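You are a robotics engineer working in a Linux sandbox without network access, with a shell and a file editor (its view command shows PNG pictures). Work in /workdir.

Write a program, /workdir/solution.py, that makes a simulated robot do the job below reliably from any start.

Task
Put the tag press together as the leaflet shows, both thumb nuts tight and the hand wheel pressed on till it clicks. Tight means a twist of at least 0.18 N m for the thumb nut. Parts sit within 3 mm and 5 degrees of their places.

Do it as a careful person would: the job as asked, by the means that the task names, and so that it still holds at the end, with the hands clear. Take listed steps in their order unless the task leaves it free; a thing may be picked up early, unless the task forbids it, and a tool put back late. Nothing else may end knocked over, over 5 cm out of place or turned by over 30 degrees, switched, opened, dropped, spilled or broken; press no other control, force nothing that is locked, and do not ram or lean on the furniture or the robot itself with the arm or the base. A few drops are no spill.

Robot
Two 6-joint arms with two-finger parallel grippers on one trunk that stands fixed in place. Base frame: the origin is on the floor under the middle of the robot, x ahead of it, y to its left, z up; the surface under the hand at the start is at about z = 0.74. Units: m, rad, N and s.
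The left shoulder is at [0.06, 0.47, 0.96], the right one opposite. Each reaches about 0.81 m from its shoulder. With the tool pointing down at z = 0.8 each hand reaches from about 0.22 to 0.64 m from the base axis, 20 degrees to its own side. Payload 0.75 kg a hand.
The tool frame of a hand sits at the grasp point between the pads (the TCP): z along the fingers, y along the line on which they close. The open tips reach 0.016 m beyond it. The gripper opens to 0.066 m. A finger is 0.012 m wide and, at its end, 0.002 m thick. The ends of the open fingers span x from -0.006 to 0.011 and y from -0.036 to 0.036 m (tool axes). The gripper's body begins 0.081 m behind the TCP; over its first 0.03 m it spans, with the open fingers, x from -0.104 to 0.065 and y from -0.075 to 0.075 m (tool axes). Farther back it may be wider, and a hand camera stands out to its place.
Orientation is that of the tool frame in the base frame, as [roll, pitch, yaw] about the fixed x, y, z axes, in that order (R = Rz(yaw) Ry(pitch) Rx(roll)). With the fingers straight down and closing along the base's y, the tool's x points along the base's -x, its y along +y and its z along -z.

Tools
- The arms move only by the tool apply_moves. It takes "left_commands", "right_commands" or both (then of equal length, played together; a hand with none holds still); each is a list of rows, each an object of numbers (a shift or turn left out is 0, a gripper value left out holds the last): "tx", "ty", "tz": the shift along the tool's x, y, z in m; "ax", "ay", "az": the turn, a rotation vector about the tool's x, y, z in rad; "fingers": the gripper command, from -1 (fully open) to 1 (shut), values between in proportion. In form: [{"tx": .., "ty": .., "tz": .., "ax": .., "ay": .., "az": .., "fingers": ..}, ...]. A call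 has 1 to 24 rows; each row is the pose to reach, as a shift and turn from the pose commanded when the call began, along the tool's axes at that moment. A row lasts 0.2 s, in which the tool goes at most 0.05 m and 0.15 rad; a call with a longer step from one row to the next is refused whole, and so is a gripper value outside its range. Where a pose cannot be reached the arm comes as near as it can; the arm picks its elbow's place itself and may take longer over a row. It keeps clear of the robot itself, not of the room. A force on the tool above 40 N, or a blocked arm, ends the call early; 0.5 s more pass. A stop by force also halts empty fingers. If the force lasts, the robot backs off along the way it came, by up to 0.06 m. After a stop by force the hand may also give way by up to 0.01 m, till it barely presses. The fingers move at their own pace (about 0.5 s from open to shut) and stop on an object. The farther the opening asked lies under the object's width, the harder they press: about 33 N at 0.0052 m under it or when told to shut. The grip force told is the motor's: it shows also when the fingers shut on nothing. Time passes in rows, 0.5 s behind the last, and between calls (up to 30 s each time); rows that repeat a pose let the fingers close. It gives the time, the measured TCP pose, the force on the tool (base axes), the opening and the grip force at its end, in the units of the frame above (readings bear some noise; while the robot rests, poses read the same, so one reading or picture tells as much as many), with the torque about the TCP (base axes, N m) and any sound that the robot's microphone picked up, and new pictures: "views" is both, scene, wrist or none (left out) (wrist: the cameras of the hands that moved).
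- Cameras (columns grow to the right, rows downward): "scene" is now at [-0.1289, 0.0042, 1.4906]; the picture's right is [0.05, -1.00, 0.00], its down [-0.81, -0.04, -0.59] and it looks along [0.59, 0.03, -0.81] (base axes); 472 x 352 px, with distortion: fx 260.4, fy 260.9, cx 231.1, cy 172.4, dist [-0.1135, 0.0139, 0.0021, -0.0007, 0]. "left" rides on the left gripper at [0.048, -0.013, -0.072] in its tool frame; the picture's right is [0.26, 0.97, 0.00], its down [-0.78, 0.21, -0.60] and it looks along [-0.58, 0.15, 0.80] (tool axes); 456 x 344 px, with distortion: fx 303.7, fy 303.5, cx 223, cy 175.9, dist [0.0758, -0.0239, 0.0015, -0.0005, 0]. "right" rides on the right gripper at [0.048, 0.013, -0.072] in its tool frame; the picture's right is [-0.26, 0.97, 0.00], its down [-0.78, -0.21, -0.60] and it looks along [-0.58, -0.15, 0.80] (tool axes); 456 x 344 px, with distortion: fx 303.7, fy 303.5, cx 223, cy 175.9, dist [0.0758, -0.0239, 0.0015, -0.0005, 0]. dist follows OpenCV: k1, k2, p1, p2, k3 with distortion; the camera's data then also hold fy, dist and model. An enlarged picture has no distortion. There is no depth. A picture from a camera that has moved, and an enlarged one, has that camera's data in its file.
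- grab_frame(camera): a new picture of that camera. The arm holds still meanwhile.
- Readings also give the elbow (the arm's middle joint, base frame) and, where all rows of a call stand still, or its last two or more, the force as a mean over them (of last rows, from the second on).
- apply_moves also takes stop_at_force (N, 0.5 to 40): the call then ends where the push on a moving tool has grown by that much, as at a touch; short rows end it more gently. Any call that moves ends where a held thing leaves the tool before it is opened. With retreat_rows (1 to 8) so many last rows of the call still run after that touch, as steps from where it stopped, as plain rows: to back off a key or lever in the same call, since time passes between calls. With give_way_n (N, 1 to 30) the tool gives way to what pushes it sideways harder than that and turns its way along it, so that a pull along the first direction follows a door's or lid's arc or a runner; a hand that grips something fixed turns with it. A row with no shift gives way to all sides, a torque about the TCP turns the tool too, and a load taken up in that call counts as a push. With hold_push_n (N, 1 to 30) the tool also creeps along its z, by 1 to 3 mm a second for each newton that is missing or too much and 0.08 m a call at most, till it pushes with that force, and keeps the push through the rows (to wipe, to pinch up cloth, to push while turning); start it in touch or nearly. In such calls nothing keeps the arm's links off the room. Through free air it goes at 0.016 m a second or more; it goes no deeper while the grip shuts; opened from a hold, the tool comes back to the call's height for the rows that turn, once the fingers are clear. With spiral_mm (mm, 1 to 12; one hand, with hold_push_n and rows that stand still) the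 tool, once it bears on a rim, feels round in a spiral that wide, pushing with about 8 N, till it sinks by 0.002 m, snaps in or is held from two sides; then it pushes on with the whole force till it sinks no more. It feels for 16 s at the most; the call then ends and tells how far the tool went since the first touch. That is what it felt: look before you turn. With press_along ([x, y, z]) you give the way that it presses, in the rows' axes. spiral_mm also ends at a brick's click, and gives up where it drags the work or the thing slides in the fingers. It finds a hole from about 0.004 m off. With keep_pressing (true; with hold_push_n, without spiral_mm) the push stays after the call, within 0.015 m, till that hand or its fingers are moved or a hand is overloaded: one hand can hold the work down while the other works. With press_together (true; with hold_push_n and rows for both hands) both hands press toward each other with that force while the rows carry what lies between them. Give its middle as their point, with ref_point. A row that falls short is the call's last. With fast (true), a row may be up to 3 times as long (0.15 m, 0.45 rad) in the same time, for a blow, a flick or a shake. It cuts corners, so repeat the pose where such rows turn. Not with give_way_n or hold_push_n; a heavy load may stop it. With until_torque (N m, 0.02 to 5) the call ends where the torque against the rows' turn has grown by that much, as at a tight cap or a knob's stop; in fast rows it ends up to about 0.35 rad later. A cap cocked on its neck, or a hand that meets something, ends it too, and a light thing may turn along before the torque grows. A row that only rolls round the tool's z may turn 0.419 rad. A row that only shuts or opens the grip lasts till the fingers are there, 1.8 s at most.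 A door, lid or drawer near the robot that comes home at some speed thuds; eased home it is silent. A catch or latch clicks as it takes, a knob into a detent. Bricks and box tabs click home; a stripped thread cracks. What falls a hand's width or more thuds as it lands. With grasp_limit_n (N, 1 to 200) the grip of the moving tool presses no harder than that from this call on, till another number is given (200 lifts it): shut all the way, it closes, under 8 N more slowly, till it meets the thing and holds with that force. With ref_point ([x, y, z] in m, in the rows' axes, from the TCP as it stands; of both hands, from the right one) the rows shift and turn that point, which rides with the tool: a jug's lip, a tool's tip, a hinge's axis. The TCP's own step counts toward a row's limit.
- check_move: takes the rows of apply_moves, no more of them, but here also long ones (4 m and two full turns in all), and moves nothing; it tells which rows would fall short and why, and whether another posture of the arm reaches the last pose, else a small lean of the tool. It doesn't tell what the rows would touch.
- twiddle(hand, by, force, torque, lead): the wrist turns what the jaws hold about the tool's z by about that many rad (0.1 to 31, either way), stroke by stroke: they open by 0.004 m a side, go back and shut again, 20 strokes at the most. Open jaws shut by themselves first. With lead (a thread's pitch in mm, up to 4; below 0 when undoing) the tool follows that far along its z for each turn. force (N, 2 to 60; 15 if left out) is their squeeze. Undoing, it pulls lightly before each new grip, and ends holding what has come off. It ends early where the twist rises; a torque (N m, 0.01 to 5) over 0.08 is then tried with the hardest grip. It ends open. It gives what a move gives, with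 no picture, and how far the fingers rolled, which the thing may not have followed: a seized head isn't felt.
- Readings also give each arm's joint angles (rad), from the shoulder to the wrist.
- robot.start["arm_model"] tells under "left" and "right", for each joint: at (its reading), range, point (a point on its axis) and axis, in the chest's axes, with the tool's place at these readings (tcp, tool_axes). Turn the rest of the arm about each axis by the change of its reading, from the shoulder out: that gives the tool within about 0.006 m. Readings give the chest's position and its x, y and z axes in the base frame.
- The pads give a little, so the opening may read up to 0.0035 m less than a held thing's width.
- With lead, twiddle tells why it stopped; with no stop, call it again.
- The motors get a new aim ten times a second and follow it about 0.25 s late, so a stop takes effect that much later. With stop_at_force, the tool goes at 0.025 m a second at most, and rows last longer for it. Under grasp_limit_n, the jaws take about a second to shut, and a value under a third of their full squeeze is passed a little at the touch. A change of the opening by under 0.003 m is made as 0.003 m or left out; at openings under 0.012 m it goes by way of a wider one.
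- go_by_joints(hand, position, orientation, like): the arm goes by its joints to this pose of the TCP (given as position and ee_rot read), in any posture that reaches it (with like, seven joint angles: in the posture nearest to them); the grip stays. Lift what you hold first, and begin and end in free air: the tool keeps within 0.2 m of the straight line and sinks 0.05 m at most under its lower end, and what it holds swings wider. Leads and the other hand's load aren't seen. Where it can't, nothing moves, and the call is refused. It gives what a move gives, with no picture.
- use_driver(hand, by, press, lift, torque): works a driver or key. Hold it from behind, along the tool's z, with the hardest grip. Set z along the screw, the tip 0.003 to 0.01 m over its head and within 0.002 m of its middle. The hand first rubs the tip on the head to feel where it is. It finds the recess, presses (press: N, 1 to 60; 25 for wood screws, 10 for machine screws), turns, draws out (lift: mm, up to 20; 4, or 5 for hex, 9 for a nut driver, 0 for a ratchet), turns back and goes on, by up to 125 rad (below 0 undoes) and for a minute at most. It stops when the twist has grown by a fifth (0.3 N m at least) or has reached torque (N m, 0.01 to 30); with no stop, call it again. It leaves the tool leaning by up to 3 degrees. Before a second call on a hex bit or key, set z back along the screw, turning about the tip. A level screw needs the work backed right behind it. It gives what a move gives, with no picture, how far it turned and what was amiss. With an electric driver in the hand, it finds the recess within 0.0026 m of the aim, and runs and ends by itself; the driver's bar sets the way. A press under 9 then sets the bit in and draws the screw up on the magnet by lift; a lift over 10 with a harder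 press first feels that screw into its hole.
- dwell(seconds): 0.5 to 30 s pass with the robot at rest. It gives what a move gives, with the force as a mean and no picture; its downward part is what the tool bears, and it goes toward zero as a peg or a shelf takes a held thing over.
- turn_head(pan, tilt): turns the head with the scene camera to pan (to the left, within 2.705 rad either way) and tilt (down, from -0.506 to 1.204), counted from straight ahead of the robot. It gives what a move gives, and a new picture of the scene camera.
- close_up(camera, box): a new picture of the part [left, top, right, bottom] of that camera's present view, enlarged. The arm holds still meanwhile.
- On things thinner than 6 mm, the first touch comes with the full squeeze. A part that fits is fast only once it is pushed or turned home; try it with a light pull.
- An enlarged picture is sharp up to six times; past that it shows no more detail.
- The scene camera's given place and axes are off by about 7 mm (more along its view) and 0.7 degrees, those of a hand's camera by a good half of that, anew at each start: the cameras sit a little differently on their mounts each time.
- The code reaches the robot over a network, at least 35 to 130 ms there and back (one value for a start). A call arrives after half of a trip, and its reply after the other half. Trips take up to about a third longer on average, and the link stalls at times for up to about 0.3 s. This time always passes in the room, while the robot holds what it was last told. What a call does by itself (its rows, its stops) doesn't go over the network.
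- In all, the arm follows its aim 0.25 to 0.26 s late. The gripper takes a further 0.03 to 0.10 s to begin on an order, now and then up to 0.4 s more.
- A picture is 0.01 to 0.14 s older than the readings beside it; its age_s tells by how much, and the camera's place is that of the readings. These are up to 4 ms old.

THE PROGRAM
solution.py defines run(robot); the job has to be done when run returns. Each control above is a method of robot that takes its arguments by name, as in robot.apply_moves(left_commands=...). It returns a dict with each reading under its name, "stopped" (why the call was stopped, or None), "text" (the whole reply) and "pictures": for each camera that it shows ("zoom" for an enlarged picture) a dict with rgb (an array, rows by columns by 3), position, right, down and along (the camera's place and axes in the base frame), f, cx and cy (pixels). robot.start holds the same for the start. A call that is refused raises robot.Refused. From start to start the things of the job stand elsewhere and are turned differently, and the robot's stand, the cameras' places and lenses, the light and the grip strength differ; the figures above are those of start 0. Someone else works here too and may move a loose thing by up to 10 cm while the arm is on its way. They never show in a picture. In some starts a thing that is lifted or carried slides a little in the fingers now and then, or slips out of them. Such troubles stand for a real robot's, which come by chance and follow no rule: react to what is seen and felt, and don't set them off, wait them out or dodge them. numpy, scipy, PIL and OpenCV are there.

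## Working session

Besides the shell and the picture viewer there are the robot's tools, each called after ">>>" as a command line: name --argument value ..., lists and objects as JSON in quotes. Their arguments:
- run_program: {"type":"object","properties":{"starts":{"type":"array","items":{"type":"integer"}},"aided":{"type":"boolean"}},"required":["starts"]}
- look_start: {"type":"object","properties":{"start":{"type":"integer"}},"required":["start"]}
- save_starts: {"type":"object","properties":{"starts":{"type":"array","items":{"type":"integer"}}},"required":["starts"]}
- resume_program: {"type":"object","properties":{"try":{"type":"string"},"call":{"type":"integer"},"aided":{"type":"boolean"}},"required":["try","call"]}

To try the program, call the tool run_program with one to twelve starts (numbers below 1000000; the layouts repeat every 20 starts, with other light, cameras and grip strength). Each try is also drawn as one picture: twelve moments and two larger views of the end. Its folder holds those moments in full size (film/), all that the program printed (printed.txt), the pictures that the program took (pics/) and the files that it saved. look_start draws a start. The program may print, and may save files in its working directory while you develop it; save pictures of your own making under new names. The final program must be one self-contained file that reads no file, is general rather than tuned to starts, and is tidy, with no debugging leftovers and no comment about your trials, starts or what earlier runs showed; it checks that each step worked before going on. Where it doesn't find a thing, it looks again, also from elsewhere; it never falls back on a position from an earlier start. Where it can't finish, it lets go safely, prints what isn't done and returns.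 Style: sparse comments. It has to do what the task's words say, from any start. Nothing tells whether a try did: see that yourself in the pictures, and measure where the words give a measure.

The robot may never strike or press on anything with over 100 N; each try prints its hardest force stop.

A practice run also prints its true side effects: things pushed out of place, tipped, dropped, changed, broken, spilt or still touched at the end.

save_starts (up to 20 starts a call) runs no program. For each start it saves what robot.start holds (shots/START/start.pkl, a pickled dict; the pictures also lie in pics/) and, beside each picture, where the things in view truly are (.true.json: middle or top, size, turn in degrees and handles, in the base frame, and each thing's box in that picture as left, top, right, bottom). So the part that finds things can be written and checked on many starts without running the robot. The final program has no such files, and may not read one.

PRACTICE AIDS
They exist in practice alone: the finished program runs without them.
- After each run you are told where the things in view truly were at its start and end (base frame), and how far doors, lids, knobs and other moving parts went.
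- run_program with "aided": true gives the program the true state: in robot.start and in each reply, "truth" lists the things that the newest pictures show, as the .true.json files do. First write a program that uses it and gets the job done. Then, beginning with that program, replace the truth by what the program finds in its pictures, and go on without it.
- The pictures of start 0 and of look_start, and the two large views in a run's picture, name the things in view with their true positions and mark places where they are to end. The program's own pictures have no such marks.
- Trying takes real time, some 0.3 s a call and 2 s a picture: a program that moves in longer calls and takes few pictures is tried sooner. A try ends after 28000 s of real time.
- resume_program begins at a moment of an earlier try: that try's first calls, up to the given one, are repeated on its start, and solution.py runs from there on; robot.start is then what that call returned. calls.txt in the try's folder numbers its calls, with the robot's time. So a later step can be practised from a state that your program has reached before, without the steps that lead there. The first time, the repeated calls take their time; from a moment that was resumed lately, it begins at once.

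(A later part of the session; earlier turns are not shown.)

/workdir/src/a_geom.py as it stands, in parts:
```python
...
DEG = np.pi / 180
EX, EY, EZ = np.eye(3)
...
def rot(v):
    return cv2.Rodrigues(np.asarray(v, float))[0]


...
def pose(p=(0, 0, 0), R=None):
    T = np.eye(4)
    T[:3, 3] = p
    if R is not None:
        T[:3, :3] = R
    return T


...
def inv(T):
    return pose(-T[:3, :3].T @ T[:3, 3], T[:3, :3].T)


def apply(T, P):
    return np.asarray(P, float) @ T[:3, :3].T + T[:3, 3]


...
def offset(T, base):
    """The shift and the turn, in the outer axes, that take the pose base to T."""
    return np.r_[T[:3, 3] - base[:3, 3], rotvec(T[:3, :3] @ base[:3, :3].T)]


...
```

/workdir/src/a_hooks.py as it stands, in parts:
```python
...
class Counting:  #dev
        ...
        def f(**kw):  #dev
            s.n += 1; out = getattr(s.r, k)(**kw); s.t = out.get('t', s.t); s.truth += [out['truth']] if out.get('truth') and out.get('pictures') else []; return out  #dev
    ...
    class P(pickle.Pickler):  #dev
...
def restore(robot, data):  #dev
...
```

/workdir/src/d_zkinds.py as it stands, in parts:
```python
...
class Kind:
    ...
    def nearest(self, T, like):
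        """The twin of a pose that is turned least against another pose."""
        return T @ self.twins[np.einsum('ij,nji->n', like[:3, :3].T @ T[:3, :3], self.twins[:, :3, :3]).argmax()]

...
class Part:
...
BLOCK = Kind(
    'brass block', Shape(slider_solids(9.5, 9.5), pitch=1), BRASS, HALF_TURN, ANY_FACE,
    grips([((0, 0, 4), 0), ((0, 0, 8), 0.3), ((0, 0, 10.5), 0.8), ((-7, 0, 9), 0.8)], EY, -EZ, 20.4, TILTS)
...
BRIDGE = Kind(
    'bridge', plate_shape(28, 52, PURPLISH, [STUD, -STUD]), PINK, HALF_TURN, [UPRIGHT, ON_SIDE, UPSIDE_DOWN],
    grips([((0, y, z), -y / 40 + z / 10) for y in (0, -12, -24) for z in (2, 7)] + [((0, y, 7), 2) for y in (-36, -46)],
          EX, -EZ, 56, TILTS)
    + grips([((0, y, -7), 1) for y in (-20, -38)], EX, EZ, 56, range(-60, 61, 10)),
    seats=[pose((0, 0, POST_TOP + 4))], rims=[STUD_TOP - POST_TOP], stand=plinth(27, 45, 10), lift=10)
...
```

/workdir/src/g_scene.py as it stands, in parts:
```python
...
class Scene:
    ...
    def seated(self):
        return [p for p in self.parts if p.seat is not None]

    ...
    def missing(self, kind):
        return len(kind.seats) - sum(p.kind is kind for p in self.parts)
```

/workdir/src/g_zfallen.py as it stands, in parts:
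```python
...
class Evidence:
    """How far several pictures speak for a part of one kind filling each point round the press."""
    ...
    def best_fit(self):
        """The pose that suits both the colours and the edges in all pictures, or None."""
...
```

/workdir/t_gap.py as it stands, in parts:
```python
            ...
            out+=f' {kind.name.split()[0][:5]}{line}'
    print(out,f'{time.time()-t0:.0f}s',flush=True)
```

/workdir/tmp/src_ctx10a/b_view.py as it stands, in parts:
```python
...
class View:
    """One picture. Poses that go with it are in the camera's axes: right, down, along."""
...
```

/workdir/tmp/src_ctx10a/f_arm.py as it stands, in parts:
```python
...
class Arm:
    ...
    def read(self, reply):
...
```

View /workdir/tmp/a.png

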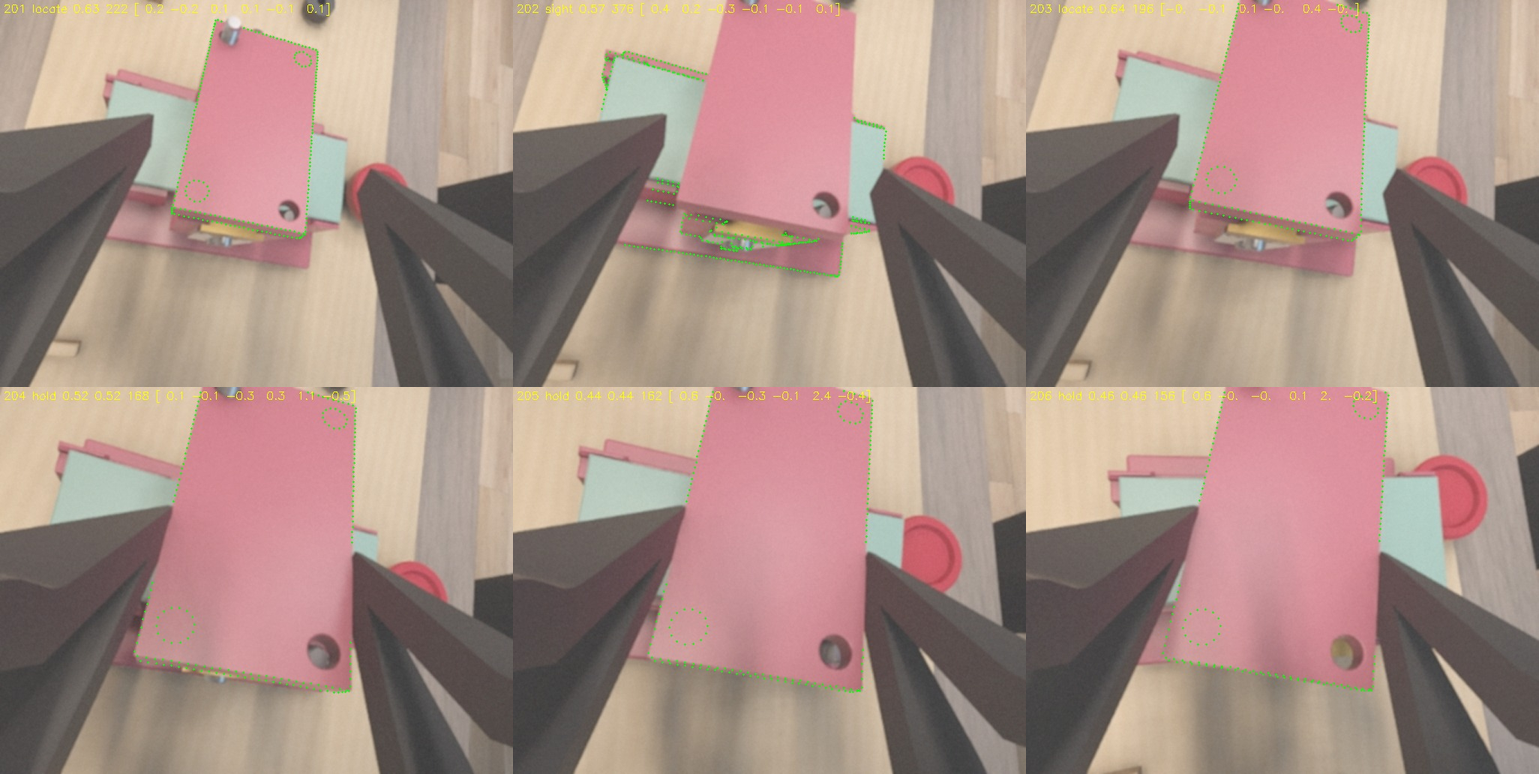

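```bash
cd /workdir && ls runs/050_start44 | grep -v "^s[0-9]\|^r[0-9]" | tr '\n' ' '; sed -n 503,530p runs/050_start44/calls.txt | cut -c1-260; cat src/a_hooks.py; cat devlib.py
```

```text
calls.txt ckpt_101.pkl ckpt_130.pkl ckpt_155.pkl ckpt_183.pkl ckpt_234.pkl ckpt_270.pkl ckpt_317.pkl ckpt_346.pkl ckpt_370.pkl ckpt_438.pkl ckpt_464.pkl ckpt_503.pkl ckpt_554.pkl ckpt_57.pkl ckpt_596.pkl ckpt_599.pkl ckpt_9.pkl film film.png notes.txt pics printed.txt q089_fallen.pkl q128_fallen.pkl q192_fallen.pkl q218_fallen.pkl q238_fallen.pkl solution.py 503 984.8 s close_up
504 993.5 s apply_moves
505 993.6 s close_up
506 993.9 s grab_frame
507 996.1 s apply_moves
508 996.2 s grab_frame
509 997.7 s apply_moves
510 999.1 s apply_moves
511 1000.5 s apply_moves
512 1001.9 s apply_moves
513 1003.2 s apply_moves
514 1005.4 s apply_moves
515 1005.5 s grab_frame
516 1007.8 s apply_moves
517 1009.0 s apply_moves
518 1009.1 s grab_frame
519 1012.0 s apply_moves
520 1013.1 s apply_moves
521 1013.2 s grab_frame
522 1015.4 s apply_moves
523 1020.6 s apply_moves
524 1021.8 s apply_moves
525 1025.7 s apply_moves
526 1026.9 s apply_moves
527 1027.0 s close_up
528 1028.0 s close_up
529 1028.1 s close_up
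530 1028.2 s close_up
import pickle, time, traceback  #dev
LOG = []; np.set_printoptions(suppress=True)  #dev
def note(*a):  #dev
    with open('notes.txt', 'a') as f: f.write(' '.join(np.array2string(x, precision=2, suppress_small=True, max_line_width=200) if isinstance(x, np.ndarray) else f'{x:.2f}' if isinstance(x, (float, np.floating)) else str(x) for x in a) + '\n')  #dev
def tw(T): return twist(T) * [1, 1, 1, 1 / DEG, 1 / DEG, 1 / DEG]  #dev
def snap(tag, view, cam, items, text=''):  #dev
    im = cv2.resize((255 * (view.rgb / 255.) ** 0.7).astype(np.uint8), None, fx=1.5, fy=1.5, interpolation=cv2.INTER_CUBIC)  #dev
    for k, it in enumerate(items):  #dev
        b = inv(cam); P, uv, n = view.outline(it[0], b @ it[1], [(s, b @ U, g) for s, U, g in (it[2] if len(it) > 2 else ())])  #dev
        for q in uv: cv2.circle(im, (int(round((q[0] + .5) * 1.5 - .5)), int(round((q[1] + .5) * 1.5 - .5))), 1, [(0, 255, 0), (0, 255, 255), (255, 255, 0), (255, 128, 0), (255, 255, 255), (0, 128, 255)][k % 6], -1)  #dev
    n = len(LOG); LOG.append(tag); cv2.putText(im, f'{n} {tag} {text}', (4, 16), 0, 0.5, (255, 255, 0))  #dev
    cv2.imwrite(f's{n:03d}_{tag}.jpg', im[:, :, ::-1], [cv2.IMWRITE_JPEG_QUALITY, 92]); note(f'  [s{n:03d}_{tag}]', text)  #dev
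import io, base64, zlib  #dev
SAVED = None  #dev
class Counting:  #dev
    def __init__(s, r): s.r, s.n, s.start, s.Refused, s.t, s.truth = r, 0, r.start, r.Refused, 0, []  #dev
    def __getattr__(s, k):  #dev
        def f(**kw):  #dev
            s.n += 1; out = getattr(s.r, k)(**kw); s.t = out.get('t', s.t); s.truth += [out['truth']] if out.get('truth') and out.get('pictures') else []; return out  #dev
        return f  #dev
def _names():  #dev
    N = {k: v for k, v in globals().items() if isinstance(v, (type, Kind, Shape))}  #dev
    for i, k in enumerate(KINDS):  #dev
        N[f'stand{i}'] = k.stand or k  #dev
        N.update({f'grip{i}_{j}': g for j, g in enumerate(k.grips)})  #dev
    return N  #dev
def record(tag, job, view, *args):  #dev
    checkpoint(job, f'r{len(LOG):03d}_{tag}.pkl', (dict(rgb=view.rgb, f=view.f[0], fy=view.f[1], cx=view.c[0], cy=view.c[1], dist=view.dist, position=view.told[:3, 3] / 1000, right=view.told[:3, 0], down=view.told[:3, 1], along=view.told[:3, 2]),) + args)  #dev
def raw(view): return dict(rgb=view.rgb, f=view.f[0], fy=view.f[1], cx=view.c[0], cy=view.c[1], dist=view.dist, position=view.told[:3, 3] / 1000, right=view.told[:3, 0], down=view.told[:3, 1], along=view.told[:3, 2])  #dev
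def record_shots(tag, job, shots, *args): checkpoint(job, f'q{len(LOG):03d}_{tag}.pkl', ([(raw(v), c, o) for v, c, o in shots], list(job.robot.truth[-14:])) + args)  #dev
def checkpoint(job, name=None, more=None):  #dev
    ids = {id(v): k for k, v in _names().items()}; ids[id(job.robot)] = 'robot'  #dev
    class P(pickle.Pickler):  #dev
        def persistent_id(s, o): return ids.get(id(o))  #dev
        def reducer_override(s, o):  #dev
            if type(o) is View: return _rebuild, (View, {k: v for k, v in vars(o).items() if k not in ('rgb', 'tone', '_maps')})  #dev
            if type(o) is Arm: return _rebuild, (Arm, {**vars(o), '_hands': {}, 'reply': {}, 'other': None})  #dev
            return NotImplemented  #dev
    ids[id(_rebuild)] = '_rebuild'  #dev
    if name: return P(open(name, 'wb')).dump(((job, more), job.robot.n))  #dev
    with open(f'ckpt_{job.robot.n}.pkl', 'wb') as f: P(f).dump((job, job.robot.n))  #dev
    note('CHECKPOINT', job.robot.n, 't', job.robot.t, 'cpu', time.process_time(), time.strftime('%H:%M:%S'))  #dev
def _rebuild(c, d):  #dev
    o = c.__new__(c); o.__dict__.update(d); return o  #dev
def restore(robot, data):  #dev
    N = {**_names(), 'robot': robot, '_rebuild': _rebuild}  #dev
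    class U(pickle.Unpickler):  #dev
        def persistent_load(s, k): return N[k]  #dev
    job, robot.n = U(io.BytesIO(data)).load()  #dev
    if isinstance(job, tuple): return job  #dev
    for a in job.arms:  #dev
        if not hasattr(a, 'play_range'): a.play_range = a.PLAY.copy(); a.aim = a.q + a.tension()  #dev
        if not hasattr(a, 'busy'): a.busy = False  #dev
        if not hasattr(a, 'heard'): a.heard = ''  #dev
    if not hasattr(job, 'tried'): job.tried = []  #dev
    if not hasattr(job, 'mistaken'): job.mistaken = []  #dev
    for p in job.parts: p.fast = getattr(p, 'fast', False)  #dev
    job.arms[0].other, job.arms[1].other = job.arms[::-1]  #dev
    job.update_press()  #dev
    return job  #dev
def said(arm): return [l for l in arm.reply['text'].split('\n') if not l.startswith(('left', 'right', 'chest', 'head', 't:', 'stops so'))]  #dev
def dg(x): return x * [1, 1, 1, 57.3, 57.3, 57.3]  #dev
import glob,pickle,sys,json
for f in sorted(glob.glob('/workdir/src/[a-y]_*.py')):
    exec(compile(open(f).read(),f,'exec'),globals())
np.set_printoptions(precision=2,suppress=True,linewidth=200)
def draw(view,items,s=2,gain=1.0):
    im=cv2.resize(np.clip(view.rgb*gain,0,255).astype(np.uint8),None,fx=s,fy=s,interpolation=cv2.INTER_CUBIC)
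    cols=[(0,255,0),(0,255,255),(255,255,0),(255,128,0),(255,255,255),(0,128,255)]
    for k,it in enumerate(items):
        P,uv,n=view.outline(it[0],it[1],it[2] if len(it)>2 else ())
        for q in uv: cv2.circle(im,(int(round((q[0]+.5)*s-.5)),int(round((q[1]+.5)*s-.5))),1 if s>1.6 else 0,cols[k%6],-1)
    return im
def tile(ims,cols,out='tmp/a.png'):
    h=max(i.shape[0] for i in ims); w=max(i.shape[1] for i in ims)
    M=np.zeros((h*((len(ims)+cols-1)//cols),w*cols,3),np.uint8)
    for k,i in enumerate(ims): M[k//cols*h:][:i.shape[0],k%cols*w:][:,:i.shape[1]]=i
    cv2.imwrite(out,M[:,:,::-1])
def plot(series,w=600,h=220,title='',lines=True):
    im=np.full((h,w,3),255,np.uint8)
    X=np.concatenate([np.asarray(s[0],float) for s in series]); Y=np.concatenate([np.asarray(s[1],float) for s in series])
    x0,x1,y0,y1=X.min(),X.max()+1e-9,Y.min(),Y.max()+1e-9
    P=lambda x,y:(int(45+(x-x0)/(x1-x0)*(w-55)),int(h-18-(y-y0)/(y1-y0)*(h-30)))
    for y in np.linspace(y0,y1,5): cv2.line(im,P(x0,y),P(x1,y),(225,225,225)); cv2.putText(im,f'{y:.2f}',(0,P(x0,y)[1]+4),0,0.35,(0,0,0))
    for x in np.linspace(x0,x1,5): cv2.line(im,P(x,y0),P(x,y1),(225,225,225)); cv2.putText(im,f'{x:.2f}',(P(x,y0)[0]-18,h-4),0,0.35,(0,0,0))
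    for k,s in enumerate(series):
        c=[(0,0,220),(220,0,0),(0,150,0),(200,120,0),(150,0,150),(0,150,150)][k%6]; pts=[P(a,b) for a,b in zip(s[0],s[1])]
        if lines and (len(s)<3): cv2.polylines(im,[np.array(pts)],False,c)
        for p in pts: cv2.circle(im,p,2,c,-1)
    cv2.putText(im,title,(50,12),0,0.45,(0,0,0)); return im
def lastrun(): return sorted(glob.glob('/workdir/runs/*'))[-1]
def load(run,n,start=None):
    d=glob.glob(f'/workdir/runs/{run}*')[0]
    class R: pass
    return restore(R,open(f'{d}/ckpt_{n}.pkl','rb').read())
def loadrec(path):
    class R: n=0; t=0
    job,more=restore(R,open(path,'rb').read()); return (job,View(more[0]))+tuple(more[1:])
```

```bash
cd /workdir && cat src/g_scene.py; cat src/c_fit.py; cat t_fall0.py
```

```text
# ---------------------------------------------------------------- finding things with the scene camera

class Scene:
    """Where everything is. The frame's axes serve as the world's: the board's top is at height 0."""
    NEAR = (-20, 0), (-20, 200), (-20, -220)
    FAR = (-230, 230), (-230, -230), (0, 480), (0, -480)

    def __init__(self, robot):
        self.robot, self.parts, self.stands, self.mistaken = robot, [], [], []
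        self.wide = self.camera = self.board_tone = None
        self.press, self.board = FRAME, WORLD

    def things(self, *skip):
        return [(FRAME, WORLD)] + [(p.kind.shape, p.T) for p in self.parts if p not in skip]

    def seated(self):
        return [p for p in self.parts if p.seat is not None]

    def loose(self):
        """The parts that don't belong to the landmark."""
        return [(p.kind.shape, p.T) for p in self.parts if p.seat is None or p.kind in (NUT, WHEEL)]

    def spare(self, kind):
        return [p for p in self.parts if p.kind is kind and p.seat is None]

    def update_press(self):
        """The frame and the parts in it, as one landmark."""
        inside = [s.moved(p.T) for p in self.seated() if p.kind not in (NUT, WHEEL) for s in p.kind.shape.solids]
        self.press = Shape(FRAME.solids + inside, pitch=2.5)

    def beyond_board(self, P):
        """How far points lie outside the board's edges, along x and along y."""
        return np.abs(P[..., :2] - apply(self.board, (*BOARD_MIDDLE, 0))[:2]) - BOARD_HALF

    def support(self, xy):
        """The height of the top that a thing would lie on there."""
        column = np.c_[np.tile(xy[:2], (112, 1)), np.arange(112) + 0.5]
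        solid = self.press.holds(column)
        if solid.any():
            return column[solid, 2].max() + 0.5
        return 0.0 if self.beyond_board(xy).max() < 0 else -BOARD_THICKNESS

    def clashes(self, kind, T, *skip):
        """Whether a part at this pose would be stuck in another thing."""
        core = apply(T, 0.8 * kind.points[::5])
        return any(shape.holds(apply(inv(U), core)).mean() > 0.08 for shape, U in self.things(*skip))

    def close_up(self, pixel, zoom):
        size = np.array([self.wide.w, self.wide.h])
        half = size / zoom / 2
        middle = np.clip(pixel, half, size - half)
        box = [int(v) for v in np.r_[middle - half, middle + half]]
        return View(self.robot.close_up(camera='scene', box=box)['pictures']['zoom'])

    def close_up_of(self, point, zoom=4):
        return self.close_up(self.wide.project(apply(inv(self.camera), point)), zoom)

    def find_frame(self):
        """Places the scene camera by the frame. Returns the pose of the robot's base."""
        for pan, tilt in ((0, 0.95), (0.5, 0.9), (-0.5, 0.9), (0, 0.7)):
            self.wide = wide = View(self.robot.turn_head(pan=pan, tilt=tilt)['pictures']['scene'])
            tone = wide.tone - np.median(wide.tone, (0, 1))
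            pink = cv2.blur(((tone[..., 1] > 0.3) & (tone[..., 2] < 0)).astype(np.float32), (21, 21))
            for row, col in peaks(pink, 3, 21):
                view = self.close_up(np.array([col, row]), 4)
                middle = on_level(wide, wide.told, (col, row), TABLE_HEIGHT + 40)
                guesses = [pose((*middle[:2], TABLE_HEIGHT + BOARD_THICKNESS), rot(EZ * yaw * DEG))
                           for yaw in range(-40, 41, 5)]
                fit = search((view, view.told, []), FRAME, guesses, 40, spread((30, 30, 8), (0.8, 0.8, 10)))[0]
                snap('frame', view, view.told, [(FRAME, fit.T)], f'{fit.score:.2f}')  #dev
                if fit.score > 0.43:
                    level = pose((*fit.T[:2, 3], TABLE_HEIGHT + BOARD_THICKNESS), rot(EZ * yaw_of(fit.T)))
                    self.camera = inv(fit.T) @ view.told
                    bare = view.cover(BOARD, inv(self.camera)) & ~view.cover(FRAME, inv(self.camera))
                    self.board_tone = np.median(view.tone[bare], 0)
                    return inv(level)
        raise Trouble('the press frame was not found')

    def foreground(self, shot):
        """The colours as against the board's, and the pixels that show nothing known."""
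        view, cam, hiding = shot
        back, rim = inv(cam), np.ones((7, 7), np.uint8)
        grown = lambda shape, T: cv2.dilate(view.cover(shape, back @ T).astype(np.uint8), rim) > 0
        board, known = view.cover(BOARD, back @ self.board), np.zeros((view.h, view.w), bool)
        for shape, T, _ in hiding:
            known |= grown(shape, T)
        bare = board & ~known & ~grown(FRAME, WORLD)
        tone = view.tone - (np.median(view.tone[bare], 0) if hiding and bare.any() else self.board_tone)
        table = np.median(tone[~board & ~known], 0) if (~board & ~known).any() else np.zeros(3)
        known |= grown(BOARD, self.board) & (np.linalg.norm(tone / (0.3, 0.06, 0.06), axis=2) < 1)
        off_board = cv2.erode(board.astype(np.uint8), rim) == 0
        known |= off_board & (np.linalg.norm((tone - table) / (0.17, 0.07, 0.07), axis=2) < 1)
        for shape, T, colour in [(FRAME, WORLD, PINK)] + [(p.kind.shape, p.T, p.kind.colour) for p in self.parts]:
            known |= grown(shape, T) & (likeness(tone, colour) > 0.02)
        return tone, ~known & view.cover(WORK_AREA, back @ self.board)

    def lying_poses(self, kind, view, cam, pixel, step):
        """The poses in which a part seen at this pixel may lie."""
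        guesses = [T for T in kind.near_seats()
                   if np.linalg.norm(on_level(view, cam, pixel, T[2, 3]) - T[:3, 3]) < kind.radius]
        for lie in kind.lies:
            turned = [turn(EZ, yaw) @ lie for yaw in kind.yaws(lie, step)]
            for level in LEVELS:
                spot = on_level(view, cam, pixel, level + lie[2, 3])
                around = spot[:2] + [(0, 0), (8, 8), (-8, 8), (8, -8), (-8, -8)]
                if any(abs(self.support(xy) - level) < 2 for xy in around):
                    guesses += [pose((*spot[:2], level or kind.lift)) @ T for T in turned]
            spot = on_level(view, cam, pixel, lie[2, 3] - 2)
            beyond = self.beyond_board(spot)
            for k in np.nonzero(beyond > -kind.radius)[0]:
                if lie is kind.lies[0] and beyond.max() < kind.radius < 40:
                    axis = np.cross(EZ, np.eye(3)[k] * np.sign(spot[k]))
                    guesses += [pose(spot, rot(axis * tilt * DEG) @ T[:3, :3]) for T in turned for tilt in (20, 40)]
        return guesses

    def settled(self, kind, T, cam):
        """The pose, slid along the line of sight till the part no longer sinks into the board or the table."""
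        for distance in range(20):
            U = pose(distance * unit((cam - T)[:3, 3])) @ T
            P = apply(inv(self.board) @ U, kind.points)
            if min(BOARD.depth(P).min(), P[:, 2].min() + BOARD_THICKNESS) > -1.2:
                return U
        return T

    @staticmethod
    def lying_flat(kind, T):
        """The pose laid flat on the nearest top, as a list that is empty if it is far from that."""
        flat, angle = kind.levelled(T)
        level = min(LEVELS + (kind.lift,), key=lambda z: abs(T[2, 3] - flat[2, 3] - z))
        return [raised(flat, level)] if angle < 7 * DEG and abs(T[2, 3] - flat[2, 3] - level) < 3.5 else []

    def candidates(self, kind, shot, tone, free):
        view, cam, hiding = shot
        match, back = likeness(tone, kind.colour), inv(cam)
        scale = view.f[0] / np.linalg.norm(on_level(view, cam, (view.w / 2, view.h / 2), 0) - cam[:3, 3])
        size = int(min(kind.radius, 40) * 1.3 * scale) | 1
        near, far = (cv2.GaussianBlur((match * free).astype(np.float32), (0, 0), size / k) for k in (3, 1))
        blurred = near - 1.5 * far
        found = []
        for row, col in peaks(blurred, 4 + len(kind.seats), size):
            if blurred[row, col] < 0.05:
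                break
            guesses = self.lying_poses(kind, view, cam, (col, row), 15 if kind.radius < 40 else 6)
            others = hiding + [(s, T, 0.5) for s, T in self.things()]
            for fit in search((view, cam, others), kind.shape, guesses or [WORLD], int(kind.radius / 2 + 6),
                              spread((15, 15, 1.5), (4, 4, 15)), keep=8):
                covered = view.cover(kind.shape, back @ fit.T)
                whole = view.inside(view.project(apply(back @ fit.T, kind.shape.points))).mean()
                around = (cv2.dilate(covered.astype(np.uint8), np.ones((13, 13), np.uint8)) > 0) & ~covered
                if covered.any():
                    fit.score *= whole * np.sqrt(min(1, (match * (0.3 + 0.7 * free))[covered].mean() / 0.55))
                    fit.score *= (1 - (match * free)[around].mean()) * (0.95 + 0.05 * fit.T[2, 2]) / FAINT.get(kind, 1)
                    fit.T = self.settled(kind, fit.T, cam)
                    for other, place in self.mistaken:
                        fit.score *= 0.7 if other is kind and np.linalg.norm(place - fit.T[:3, 3]) < 12 else 1
                    found.append(fit)
        return found

    def recognise(self, shots, kinds):
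        """Adds the missing parts of these kinds that the pictures show."""
        seen = [(shot, *self.foreground(shot)) for shot in shots]
        for kind in kinds:
            fits = [fit for args in seen for fit in self.candidates(kind, *args)] if self.missing(kind) else []
            for fit in sorted(fits, key=lambda f: -f.score):
                if self.clashes(kind, fit.T):
                    continue
                note('survey', kind.name, fit.score, fit.count, tw(fit.T), 'taken' if fit.score > 0.3 and self.missing(kind) else '')  #dev
                if fit.score < 0.3 or not self.missing(kind):
                    break
                self.parts.append(Part(kind, fit.T))
                for (view, cam, _), _, free in seen:
                    free &= ~view.cover(kind.shape, inv(cam) @ fit.T)
        for view, cam, _ in shots[-3:]: snap('survey', view, cam, self.things())  #dev

    def survey(self, known=()):
        """Looks with the scene camera for every part that is not yet in its seat, but for the known ones."""
        shots = []
        for spots in (self.NEAR, self.FAR):
            shots += [(self.close_up_of((*spot, 20)), self.camera, []) for spot in spots]
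            self.parts = self.seated() + list(known)
            self.recognise(shots, (BED, BRIDGE, WHEEL, BLOCK, BLACK_ROLLER, NUT, BEARING, STEEL_ROLLER))
            if not any(self.missing(kind) for kind in KINDS):
                break
        self.stands = self.stands or [(p.kind.stand, pose((*p.T[:2, 3], 0), rot(EZ * yaw_of(p.T))))
                                      for p in self.parts if p.kind.stand]

    def missing(self, kind):
        return len(kind.seats) - sum(p.kind is kind for p in self.parts)


# ---------------------------------------------------------------- fitting shapes to pictures

class Fit:
    def __init__(self, T, score=0.0, count=0, info=None):
        self.T, self.score, self.count, self.info = T, score, count, info


def spread(shift, angle):
    """The information matrix of a guess with these standard deviations (mm, degrees), one or three each."""
    return np.diag(1 / np.r_[np.ones(3) * shift, np.ones(3) * angle * DEG] ** 2)


def edge_rows(view, cam, T, P, normal):
    """Pixels of the points, and how they move along their normals as the pose T is nudged."""
    C = apply(inv(cam) @ T, P)
    z = np.maximum(C[:, 2], 1)
    n = normal * view.f
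    g = np.c_[n / z[:, None], -(n * C[:, :2]).sum(1) / z ** 2] @ cam[:3, :3].T
    return view.project(C), np.c_[g, np.cross(P @ T[:3, :3].T, g)]


def painted(shot, P, tint):
    """Of those of the points that are in view, the share whose tone, weighted by the tint, is over 1."""
    view, cam, others = shot
    uv = view.project(apply(inv(cam), P))
    seen = view.inside(uv)
    for shape, T, grow in others:
        seen &= ~shape.hides(apply(inv(T), cam[:3, 3]), apply(inv(T), P), grow + 1)
    return (view.sample(view.tone, uv[None, seen]) @ tint > 1).mean() if seen.sum() > 10 else 1.0


def refine(shots, shape, T, prior, guess=None, reaches=(6, 3, 2)):
    """Fits a shape's pose to the edges in several pictures, each as (view, its pose, occluders)."""
    guess = T if guess is None else guess
    H, score, count = 0 * prior, 0.0, 0
    for reach in reaches:
        found = []
        for view, cam, others in shots:
            back = inv(cam)
            P, uv, normal = view.outline(shape, back @ T, [(s, back @ U, g) for s, U, g in others])
            if len(P):
                found.append((view, cam, P, uv, normal) + view.find_edges(uv, normal, reach + 1))
        count = sum(len(f[2]) for f in found)
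        if count < 8:
            return Fit(T, 0.0, count, 0 * prior)
        for width in np.geomspace(reach + 1, max(reach / 2, 1.3), 4):
            H, b, score = 0 * prior, -prior @ offset(T, guess), 0.0
            for view, cam, P, uv, normal, shifts, strength in found:
                now, J = edge_rows(view, cam, T, P, normal)
                gap = shifts - ((now - uv) * normal).sum(1)[:, None]
                weight = strength / (strength + 0.02) * np.maximum(1 - (gap / width) ** 2, 0) ** 2
                weight[strength < 0.008] = 0
                k = np.arange(len(P)), weight.argmax(1)
                w = weight[k] * min(1.0, 60 / len(P) + 0.1)
                H = H + (J.T * w) @ J / (width / 2) ** 2
                b = b + (J.T * w) @ gap[k] / (width / 2) ** 2
                score += weight[k].sum()
            T = nudged(T, np.linalg.solve(H + prior, b))
    if shape.paint:
        score *= min(painted(shots[0], apply(T, shape.paint[0]), shape.paint[1]) + 0.05, 1) ** 3
    return Fit(T, score / count, count, H)


def best_shifts(view, uv, normal, reach, blur):
    """Scores every shift of an outline by up to reach pixels. Returns the scores and the step."""
    step = max(1, int(blur))
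    maps = view.widened(blur)
    bins = np.round(np.arctan2(normal[:, 1], normal[:, 0]) / (np.pi / 8)).astype(int) % 8
    s = np.arange(-(reach // step), reach // step + 1) * step
    x = np.clip(np.round(uv[:, 0]).astype(int)[:, None] + s + 1, 0, view.w + 1)
    y = np.clip(np.round(uv[:, 1]).astype(int)[:, None] + s + 1, 0, view.h + 1)
    return maps[bins[:, None, None], y[:, :, None], x[:, None, :]].mean(0), s


def peaks(score, count, apart=2):
    """Rows and columns of the highest local peaks."""
    score = np.where(score >= cv2.dilate(score, np.ones((3, 3), np.uint8)), score, -1)
    found = []
    while len(found) < count and score.max() > 0:
        row, col = np.unravel_index(score.argmax(), score.shape)
        score[max(row - apart, 0):row + apart + 1, max(col - apart, 0):col + apart + 1] = -1
        found.append((row, col))
    return found


def search(shot, shape, guesses, reach, prior, keep=4, blur=2):
    """Slides each guessed pose over the picture, and refines the best matches."""
    view, cam, others = shot
    back = inv(cam)
    others = [(s, back @ U, g) for s, U, g in others]
    starts = []
    for T in guesses:
        P, uv, normal = view.outline(shape, back @ T, others)
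        if len(P) < 12:
            continue
        every = max(1, len(P) // 200)
        score, s = best_shifts(view, uv[::every], normal[::every], reach, blur)
        depth = np.median(apply(back @ T, P)[:, 2])
        for r, c in peaks(score, 3):
            shift = cam[:3, :3] @ np.r_[[s[c], s[r]] / view.f * depth, 0]
            starts.append((score[r, c], pose(shift) @ T, T))
    starts.sort(key=lambda e: -e[0])
    fits = [refine([shot], shape, T, prior, guess, (3 * blur, 4, 2)) for _, T, guess in starts[:keep]]
    return sorted(fits, key=lambda f: -f.score) or [Fit(guesses[0], info=0 * prior)]


def on_level(view, cam, pixel, height):
    """The point at this height that a pixel shows."""
    ray = cam[:3, :3] @ view.rays(pixel)[0]
    return cam[:3, 3] + ray * (height - cam[2, 3]) / min(ray[2], -0.05)


def likeness(tone, colour):
    return np.exp(-0.5 * (((tone - colour[0]) / colour[1]) ** 2).sum(-1))
from devlib import *
import os
def getshots(run,n,m):
    d=glob.glob(f'runs/{run}*')[0]; job=load(run,n); shots=[]
    def pic(f):
        j=json.load(open(f[:-4]+'.json')); j['rgb']=cv2.imread(f)[:,:,::-1]; return View(j)
    files=sorted(glob.glob(d+'/pics/*.png'),key=lambda f:int(os.path.basename(f).split('_')[0]))
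    calls=[int(l.split()[0]) for l in open(d+'/calls.txt') if l.split()[-1] in ('turn_head','close_up','grab_frame')]
    files=files[3:]; print(len(files),len(calls)); num=dict(zip(files,calls)).get
    z=[f for f in files if 'zoom' in f and num(f)<=n][-7:]
    vs=[pic(f) for f in z]
    v=min(vs,key=lambda v:np.linalg.norm(v.project(apply(inv(job.camera),(0,0,40)))-(v.w/2,v.h/2)))
    shots.append((v,job.camera,[]))
    for f in files:
        if n<num(f)<=m and ('left' in f or 'right' in f):
            v=pic(f); arm=job.arms['right' in f]
            if not arm.sightings: continue
            arm.q=arm.chain.inverse(v.told@inv(arm.told_mount))[0]; arm.width=0 if run=='039_start14' and arm.name=='left' else 66
            if arm.camera()[2,3]<140 or np.abs(arm.camera()[:2,3]).max()>200: continue
            job.sight(arm,v,240); shots.append(job.shot(arm,v,[]))
    return job,shots
def show(job,kind,shots,out='tmp/a.png'):
    t=time.time(); job.parts=[p for p in job.parts if p.kind is not kind or p.seat is not None]
    E=Evidence(job,kind,shots); t1=time.time(); fits=E.best_fit(); fits.sort(key=lambda f:-f.score*f.vote)
    print(len(shots),'shots',t1-t,time.time()-t1)
    for f in fits[:5]: print('  ',round(f.score,2),f.count,round(f.vote,2),tw(f.T))
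    return [draw(v,[(kind.shape,inv(c)@fits[0].T,[(s,inv(c)@U,g) for s,U,g in o])],1,1.3) for v,c,o in E.shots]
if __name__=='__main__':
    os.chdir('tmp'); os.chdir('..'); ims=[]
    snap=lambda *a:None; import devlib; devlib.snap=snap; devlib.note=lambda *a:None
    for run,n,m,kind in (('039_start3',481,540,BRIDGE),('039_start14',317,380,STEEL_ROLLER),('039_start4',189,250,BLACK_ROLLER),('049_start51',325,400,BRIDGE)):
        job,shots=getshots(run,n,m); shots=shots[:5]
        im=show(job,kind,shots); ims+=(im+[im[0]*0]*4)[:4]
    tile(ims,4)
```

```bash
cd /workdir && ls runs/050_*/q*.pkl; cat > t_fall1.py <<'E'
from devlib import *
import devlib
devlib.snap=lambda *a:None; devlib.note=lambda *a:None
def loadq(path):
    class R: n=0; t=0
    job,(shots,truth,kind)=restore(R,open(path,'rb').read())
    return job,[(View(v),c,o) for v,c,o in shots],truth,kind
if __name__=='__main__':
    job,shots,truth,kind=loadq('runs/050_start44/q192_fallen.pkl')
    for t in truth[0]: print({k:v for k,v in t.items() if k!='box'})
E
python3 t_fall1.py | cut -c1-250
```

```text
runs/050_start41/q070_fallen.pkl
runs/050_start41/q115_fallen.pkl
runs/050_start44/q089_fallen.pkl
runs/050_start44/q128_fallen.pkl
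runs/050_start44/q192_fallen.pkl
runs/050_start44/q218_fallen.pkl
runs/050_start44/q238_fallen.pkl
runs/050_start48/q092_fallen.pkl
runs/050_start48/q129_fallen.pkl
runs/050_start48/q169_fallen.pkl
runs/050_start48/q226_fallen.pkl
runs/050_start48/q277_fallen.pkl
runs/050_start48/q305_fallen.pkl
runs/050_start48/q373_fallen.pkl
runs/050_start48/q399_fallen.pkl
runs/050_start50/q041_fallen.pkl
runs/050_start50/q099_fallen.pkl
runs/050_start50/q141_fallen.pkl
runs/050_start50/q188_fallen.pkl
runs/050_start50/q232_fallen.pkl
runs/050_start50/q273_fallen.pkl
runs/050_start50/q314_fallen.pkl
runs/050_start52/q042_fallen.pkl
runs/050_start52/q107_fallen.pkl
runs/050_start52/q138_fallen.pkl
runs/050_start52/q201_fallen.pkl
runs/050_start54/q087_fallen.pkl
runs/050_start54/q168_fallen.pkl
runs/050_start54/q202_fallen.pkl
{'name': 'forked bearing', 'centre': [0.45, -0.003, 0.796], 'size': [0.02, 0.032, 0.052], 'yaw': -90.0, 'tilt': 0, 'foot_top_z': [0.77, 0.822]}
{'name': 'brass pressure block', 'centre': [0.45, 0.084, 0.835], 'size': [0.02, 0.032, 0.019], 'yaw': 90.0, 'tilt': 1, 'foot_top_z': [0.826, 0.845]}
{'name': 'forked bearing', 'centre': [0.45, 0.084, 0.796], 'size': [0.02, 0.032, 0.052], 'yaw': -90.0, 'tilt': 0, 'foot_top_z': [0.77, 0.822]}
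{'name': 'brass pressure block', 'centre': [0.45, -0.003, 0.835], 'size': [0.02, 0.032, 0.019], 'yaw': -90.0, 'tilt': 1, 'foot_top_z': [0.826, 0.845]}
{'name': 'black roller', 'centre': [0.45, 0.04, 0.785], 'size': [0.028, 0.028, 0.114], 'yaw': -180.0, 'tilt': 90, 'foot_top_z': [0.768, 0.801]}
{'name': 'steel roller', 'centre': [0.45, 0.031, 0.821], 'size': [0.028, 0.028, 0.135], 'yaw': 0.0, 'tilt': 90, 'foot_top_z': [0.803, 0.839]}
{'name': 'press bed plate', 'centre': [0.448, 0.041, 0.803], 'size': [0.058, 0.156, 0.008], 'yaw': 90.0, 'tilt': 0, 'foot_top_z': [0.799, 0.807]}
{'name': 'press bridge', 'centre': [0.452, 0.04, 0.862], 'size': [0.104, 0.056, 0.008], 'yaw': -93.0, 'tilt': 12, 'foot_top_z': [0.845, 0.878]}
{'name': 'thumb nut', 'centre': [0.464, -0.16, 0.754], 'size': [0.028, 0.027, 0.016], 'yaw': -47.0, 'tilt': 0, 'foot_top_z': [0.746, 0.762]}
{'name': 'thumb nut', 'centre': [0.385, -0.132, 0.754], 'size': [0.028, 0.027, 0.016], 'yaw': -127.0, 'tilt': 0, 'foot_top_z': [0.746, 0.762]}
{'name': 'hand wheel', 'centre': [0.315, 0.033, 0.76], 'size': [0.054, 0.054, 0.028], 'yaw': 44.0, 'tilt': 0, 'foot_top_z': [0.746, 0.774]}
{'name': 'tag press frame', 'centre': [0.45, 0.04, 0.807], 'size': [0.124, 0.17, 0.122], 'yaw': -90.0, 'tilt': 0, 'foot_top_z': [0.746, 0.868]}
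{'name': 'tag press board', 'centre': [0.44, 0.04, 0.748], 'size': [0.56, 0.29, 0.016], 'yaw': -90.0, 'tilt': 0, 'foot_top_z': [0.74, 0.756]}
{'name': 'tag press leaflet', 'centre': [0.727, 0.013, 0.873], 'size': [0.42, 0.193, 0.265], 'yaw': -93.0, 'tilt': 0, 'foot_top_z': [0.74, 1.005]}
```

```bash
cd /workdir && cat > t_fall1.py <<'E'
from devlib import *
import devlib
devlib.snap=lambda *a:None; devlib.note=lambda *a:None
NAMES={'forked bearing':'forked bearing','black roller':'black roller','bed plate':'press bed plate','steel roller':'steel roller','brass block':'brass pressure block','bridge':'press bridge','thumb nut':'thumb nut','hand wheel':'hand wheel'}
def loadq(path):
    class R: n=0; t=0
    job,(shots,truth,kind)=restore(R,open(path,'rb').read())
    return job,[(View(v),c,o) for v,c,o in shots],truth,kind
def trues(job,truth,kind):
    truth=truth[-9:]
    fr=[t for tt in truth for t in tt if t['name']=='tag press frame'][-1]
    F=pose((fr['centre'][0]*1000,fr['centre'][1]*1000,746),rot(EZ*((fr['yaw']+90+90)%180-90)*DEG))
    out=[]
    for tt in truth:
        for t in tt:
            if t['name']==NAMES[kind.name]:
                p=apply(inv(F),np.array(t['centre'])*1000)
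                if all(np.linalg.norm(p-o[0])>3 for o in out) and all(np.linalg.norm(p-s.T[:3,3])>6 for s in job.seated() if s.kind is kind): out.append((p,t['tilt'],t['yaw']))
    return out
def one(f):
    job,shots,truth,kind=loadq(f); tr=trues(job,truth,kind); t0=time.time()
    s=f'{f[9:]} {kind.name} true '+' '.join(f'{p.round()} t{t}' for p,t,y in tr)
    for rep in range(job.missing(kind)):
        E=Evidence(job,kind,shots); best=E.best_fit(); seen=[]
        for fit in E.fits:
            if any(np.linalg.norm(offset(kind.nearest(fit.T,U),U)/np.repeat([2,5*DEG],3))<1 for U in seen): continue
            seen.append(fit.T)
            if len(seen)>3: break
            mid=apply(fit.T,(kind.shape.low+kind.shape.high)/2)
            d=min([np.linalg.norm(mid-p) for p,_,_ in tr]+[999])
            s+=f'\n     {"*" if fit is best else " "} s{fit.score:.2f} v{fit.vote:.2f} n{fit.count} d{d:.0f} tilt{np.degrees(np.arccos(fit.T[2,2])):.0f} {mid.round()}'
            if len(seen)==1 and (d<3 and fit.score>0.4 and kind is not BRIDGE or fit.vote<0): break
        if not best: break
        job.parts.append(Part(kind,best.T))
    return s+f'  {time.time()-t0:.0f}s'
if __name__=='__main__':
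    from multiprocessing import Pool
    files=[f for a in (sys.argv[1:] or ['05*/q']) for f in sorted(glob.glob(f'runs/{a}*_fallen.pkl'))]
    with Pool(2) as P:
        for s in P.imap(one,files): print(s,flush=True)
E
OMP_NUM_THREADS=1 timeout 560 python3 t_fall1.py
```

```text
start41/q070_fallen.pkl black roller true [-52.  52.  50.] t33
     * s0.55 v1.92 n1857 d0 tilt58 [-52.  52.  50.]  3s
start41/q115_fallen.pkl bed plate true [32. 77. 68.] t53
     * s0.44 v3.49 n2280 d1 tilt54 [32. 77. 68.]  5s
start44/q089_fallen.pkl steel roller true [  0. -11.  79.] t102
       s0.19 v1.69 n1889 d172 tilt22 [143. -81.  14.]
       s0.18 v1.61 n1903 d169 tilt154 [141. -81.  17.]
       s0.19 v1.51 n1900 d176 tilt166 [144. -87.  13.]  7s
start44/q128_fallen.pkl brass block true [  58. -301.    4.] t90 [ -51. -265.    9.] t0
       s0.12 v-0.74 n2440 d411 tilt109 [ 79. 125.  17.]  6s
start44/q192_fallen.pkl bridge true [  2.   0. 116.] t12
     * s0.56 v1.05 n2339 d0 tilt168 [  2.  -0. 116.]
       s0.60 v0.95 n2264 d0 tilt12 [  2.  -0. 116.]
       s0.37 v1.05 n2250 d4 tilt18 [  2.  -1. 120.]  7s
start44/q218_fallen.pkl bridge true [ 11. -88.  93.] t18
       s0.16 v3.85 n1743 d16 tilt132 [  6. -95.  80.]
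       s0.14 v3.94 n2042 d6 tilt147 [ 14. -88.  88.]
       s0.14 v3.93 n1969 d4 tilt43 [ 14. -91.  91.]  5s
start44/q238_fallen.pkl bridge true [ 19. -89.  94.] t18
       s0.18 v3.83 n2104 d2 tilt152 [ 20. -88.  93.]
       s0.14 v3.99 n2012 d1 tilt37 [ 20. -89.  94.]
       s0.13 v4.01 n1994 d6 tilt141 [ 17. -87.  90.]  5s
start48/q092_fallen.pkl forked bearing true [-117.  -82.   26.] t0
     * s0.53 v1.51 n1994 d1 tilt0 [-118.  -82.   27.]  6s
start48/q129_fallen.pkl black roller true [-0. 17. 67.] t21
     * s0.64 v1.92 n1953 d1 tilt101 [ 0. 17. 66.]  3s
start48/q169_fallen.pkl bed plate true [ 6. 99. 19.] t160
     * s0.68 v4.10 n1867 d2 tilt19 [  6. 100.  18.]  6s
start48/q226_fallen.pkl brass block true [-36.  -4.  71.] t0 [ -98. -208.    9.] t0
       s0.20 v0.67 n2296 d3 tilt91 [-33.  -3.  70.]
       s0.21 v0.43 n2014 d4 tilt86 [-33.  -4.  69.]
       s0.21 v0.40 n2163 d2 tilt73 [-37.  -3.  71.]  6s
start48/q277_fallen.pkl bridge true [-80. -45.  46.] t57
     * s0.56 v1.03 n1774 d1 tilt123 [-81. -45.  46.]
       s0.62 v0.67 n1723 d1 tilt57 [-81. -45.  46.]
       s0.36 v0.80 n1755 d9 tilt123 [-82. -50.  39.]  5s
start48/q305_fallen.pkl bridge true [-161.   78.    3.] t173
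       s0.14 v0.92 n899 d25 tilt111 [-150.   82.   25.]
       s0.11 v0.81 n1063 d14 tilt87 [-152.   87.    4.]
       s0.04 v0.98 n1188 d16 tilt81 [-146.   83.    8.]  6s
start48/q373_fallen.pkl hand wheel true [ -3. -74.  20.] t52
     * s0.54 v1.40 n2909 d1 tilt52 [ -4. -73.  19.]  4s
start48/q399_fallen.pkl hand wheel true [ -14. -120.   14.] t0
     * s0.40 v2.35 n2345 d17 tilt166 [ -13. -121.   31.]
       s0.39 v2.43 n2375 d16 tilt165 [ -13. -122.   30.]
       s0.37 v2.46 n2373 d15 tilt160 [ -13. -121.   28.]  6s
start50/q041_fallen.pkl forked bearing true [-41.  87.  17.] t90 [-105.  185.   26.] t0
       s0.23 v2.22 n2447 d11 tilt106 [-40.  92.  27.]
       s0.20 v2.35 n2414 d9 tilt37 [-42.  93.  24.]
       s0.17 v2.43 n2270 d11 tilt147 [-41.  93.  26.]  7s
start50/q099_fallen.pkl forked bearing true [-41.  87.  17.] t90
       s0.24 v1.85 n2394 d11 tilt96 [-40.  92.  27.]
       s0.21 v1.94 n2425 d9 tilt82 [-40.  91.  25.]
       s0.22 v1.86 n2287 d10 tilt90 [-39.  91.  26.]  7s
start50/q141_fallen.pkl forked bearing true [-41.  87.  17.] t90
       s0.24 v1.94 n2480 d11 tilt85 [-40.  91.  27.]
       s0.24 v1.93 n2368 d11 tilt99 [-41.  92.  27.]
       s0.23 v1.89 n2745 d8 tilt61 [-41.  90.  24.]  7s
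start50/q188_fallen.pkl forked bearing true [-41.  87.  17.] t90
       s0.22 v1.96 n2468 d11 tilt85 [-40.  91.  27.]
       s0.21 v1.96 n2364 d13 tilt102 [-41.  92.  28.]
       s0.19 v2.02 n2643 d10 tilt136 [-39.  92.  25.]  7s
start50/q232_fallen.pkl forked bearing true [-41.  87.  17.] t90
       s0.24 v1.91 n2296 d12 tilt96 [-40.  92.  28.]
       s0.23 v1.95 n2377 d11 tilt84 [-40.  91.  27.]
       s0.22 v1.93 n2303 d11 tilt89 [-39.  91.  27.]  7s
start50/q273_fallen.pkl forked bearing true [-41.  87.  17.] t90
       s0.23 v1.92 n2303 d11 tilt96 [-40.  92.  27.]
       s0.23 v1.91 n2420 d11 tilt86 [-39.  91.  27.]
       s0.19 v2.03 n2395 d11 tilt142 [-40.  92.  27.]  7s
start50/q314_fallen.pkl forked bearing true [-41.  87.  17.] t90
       s0.24 v1.88 n2299 d11 tilt96 [-40.  92.  27.]
       s0.22 v1.95 n2387 d11 tilt85 [-40.  91.  27.]
       s0.21 v1.98 n2321 d10 tilt79 [-39.  92.  25.]  7s
start52/q042_fallen.pkl forked bearing true [-26.  85.  26.] t180 [-113.  201.   26.] t0
     * s0.56 v1.81 n2638 d1 tilt180 [-26.  85.  27.]
       s0.21 v1.73 n2720 d171 tilt89 [142. 111.  18.]
       s0.17 v1.81 n2526 d172 tilt93 [143. 110.  15.]
       s0.18 v1.71 n2499 d172 tilt97 [142. 119.  17.]  15s
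start52/q107_fallen.pkl bed plate true [ 89. 183.  14.] t0
       s0.15 v1.84 n2036 d87 tilt46 [ 62. 123.  70.]
       s0.16 v1.65 n2089 d73 tilt46 [ 74. 126.  57.]
       s0.17 v1.51 n1975 d88 tilt134 [ 61. 122.  71.]  7s
start52/q138_fallen.pkl steel roller true [  0. -11.  75.] t90
       s0.22 v2.69 n2251 d187 tilt5 [147.  82.   8.]
       s0.21 v2.63 n2261 d184 tilt4 [148.  76.   8.]
       s0.21 v2.69 n2324 d183 tilt115 [147.  76.   9.]  7s
start52/q201_fallen.pkl thumb nut true [  81. -247.    8.] t0 [ -46. -161.    8.] t180
       s0.36 v0.34 n203 d148 tilt89 [-134. -139.  125.]
       s0.34 v0.36 n205 d154 tilt90 [-135. -139.  131.]
       s0.34 v0.33 n203 d149 tilt88 [-135. -139.  125.]  4s
start54/q087_fallen.pkl brass block true [-52. -56.  21.] t0 [  16. -122.    9.] t0
     * s0.61 v2.59 n2205 d0 tilt1 [  16. -122.    9.]
     * s0.66 v1.62 n1394 d1 tilt1 [-53. -56.  21.]  13s
start54/q168_fallen.pkl hand wheel true [ 20. -78.  17.] t44
     * s0.52 v1.97 n2273 d1 tilt44 [ 20. -78.  17.]  4s
start54/q202_fallen.pkl hand wheel true [ -13. -118.   14.] t0
       s0.31 v3.71 n2403 d14 tilt158 [ -12. -120.   27.]
       s0.30 v3.74 n2408 d12 tilt152 [ -13. -120.   26.]
       s0.30 v3.61 n2417 d14 tilt158 [ -10. -118.   28.]  7s
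```

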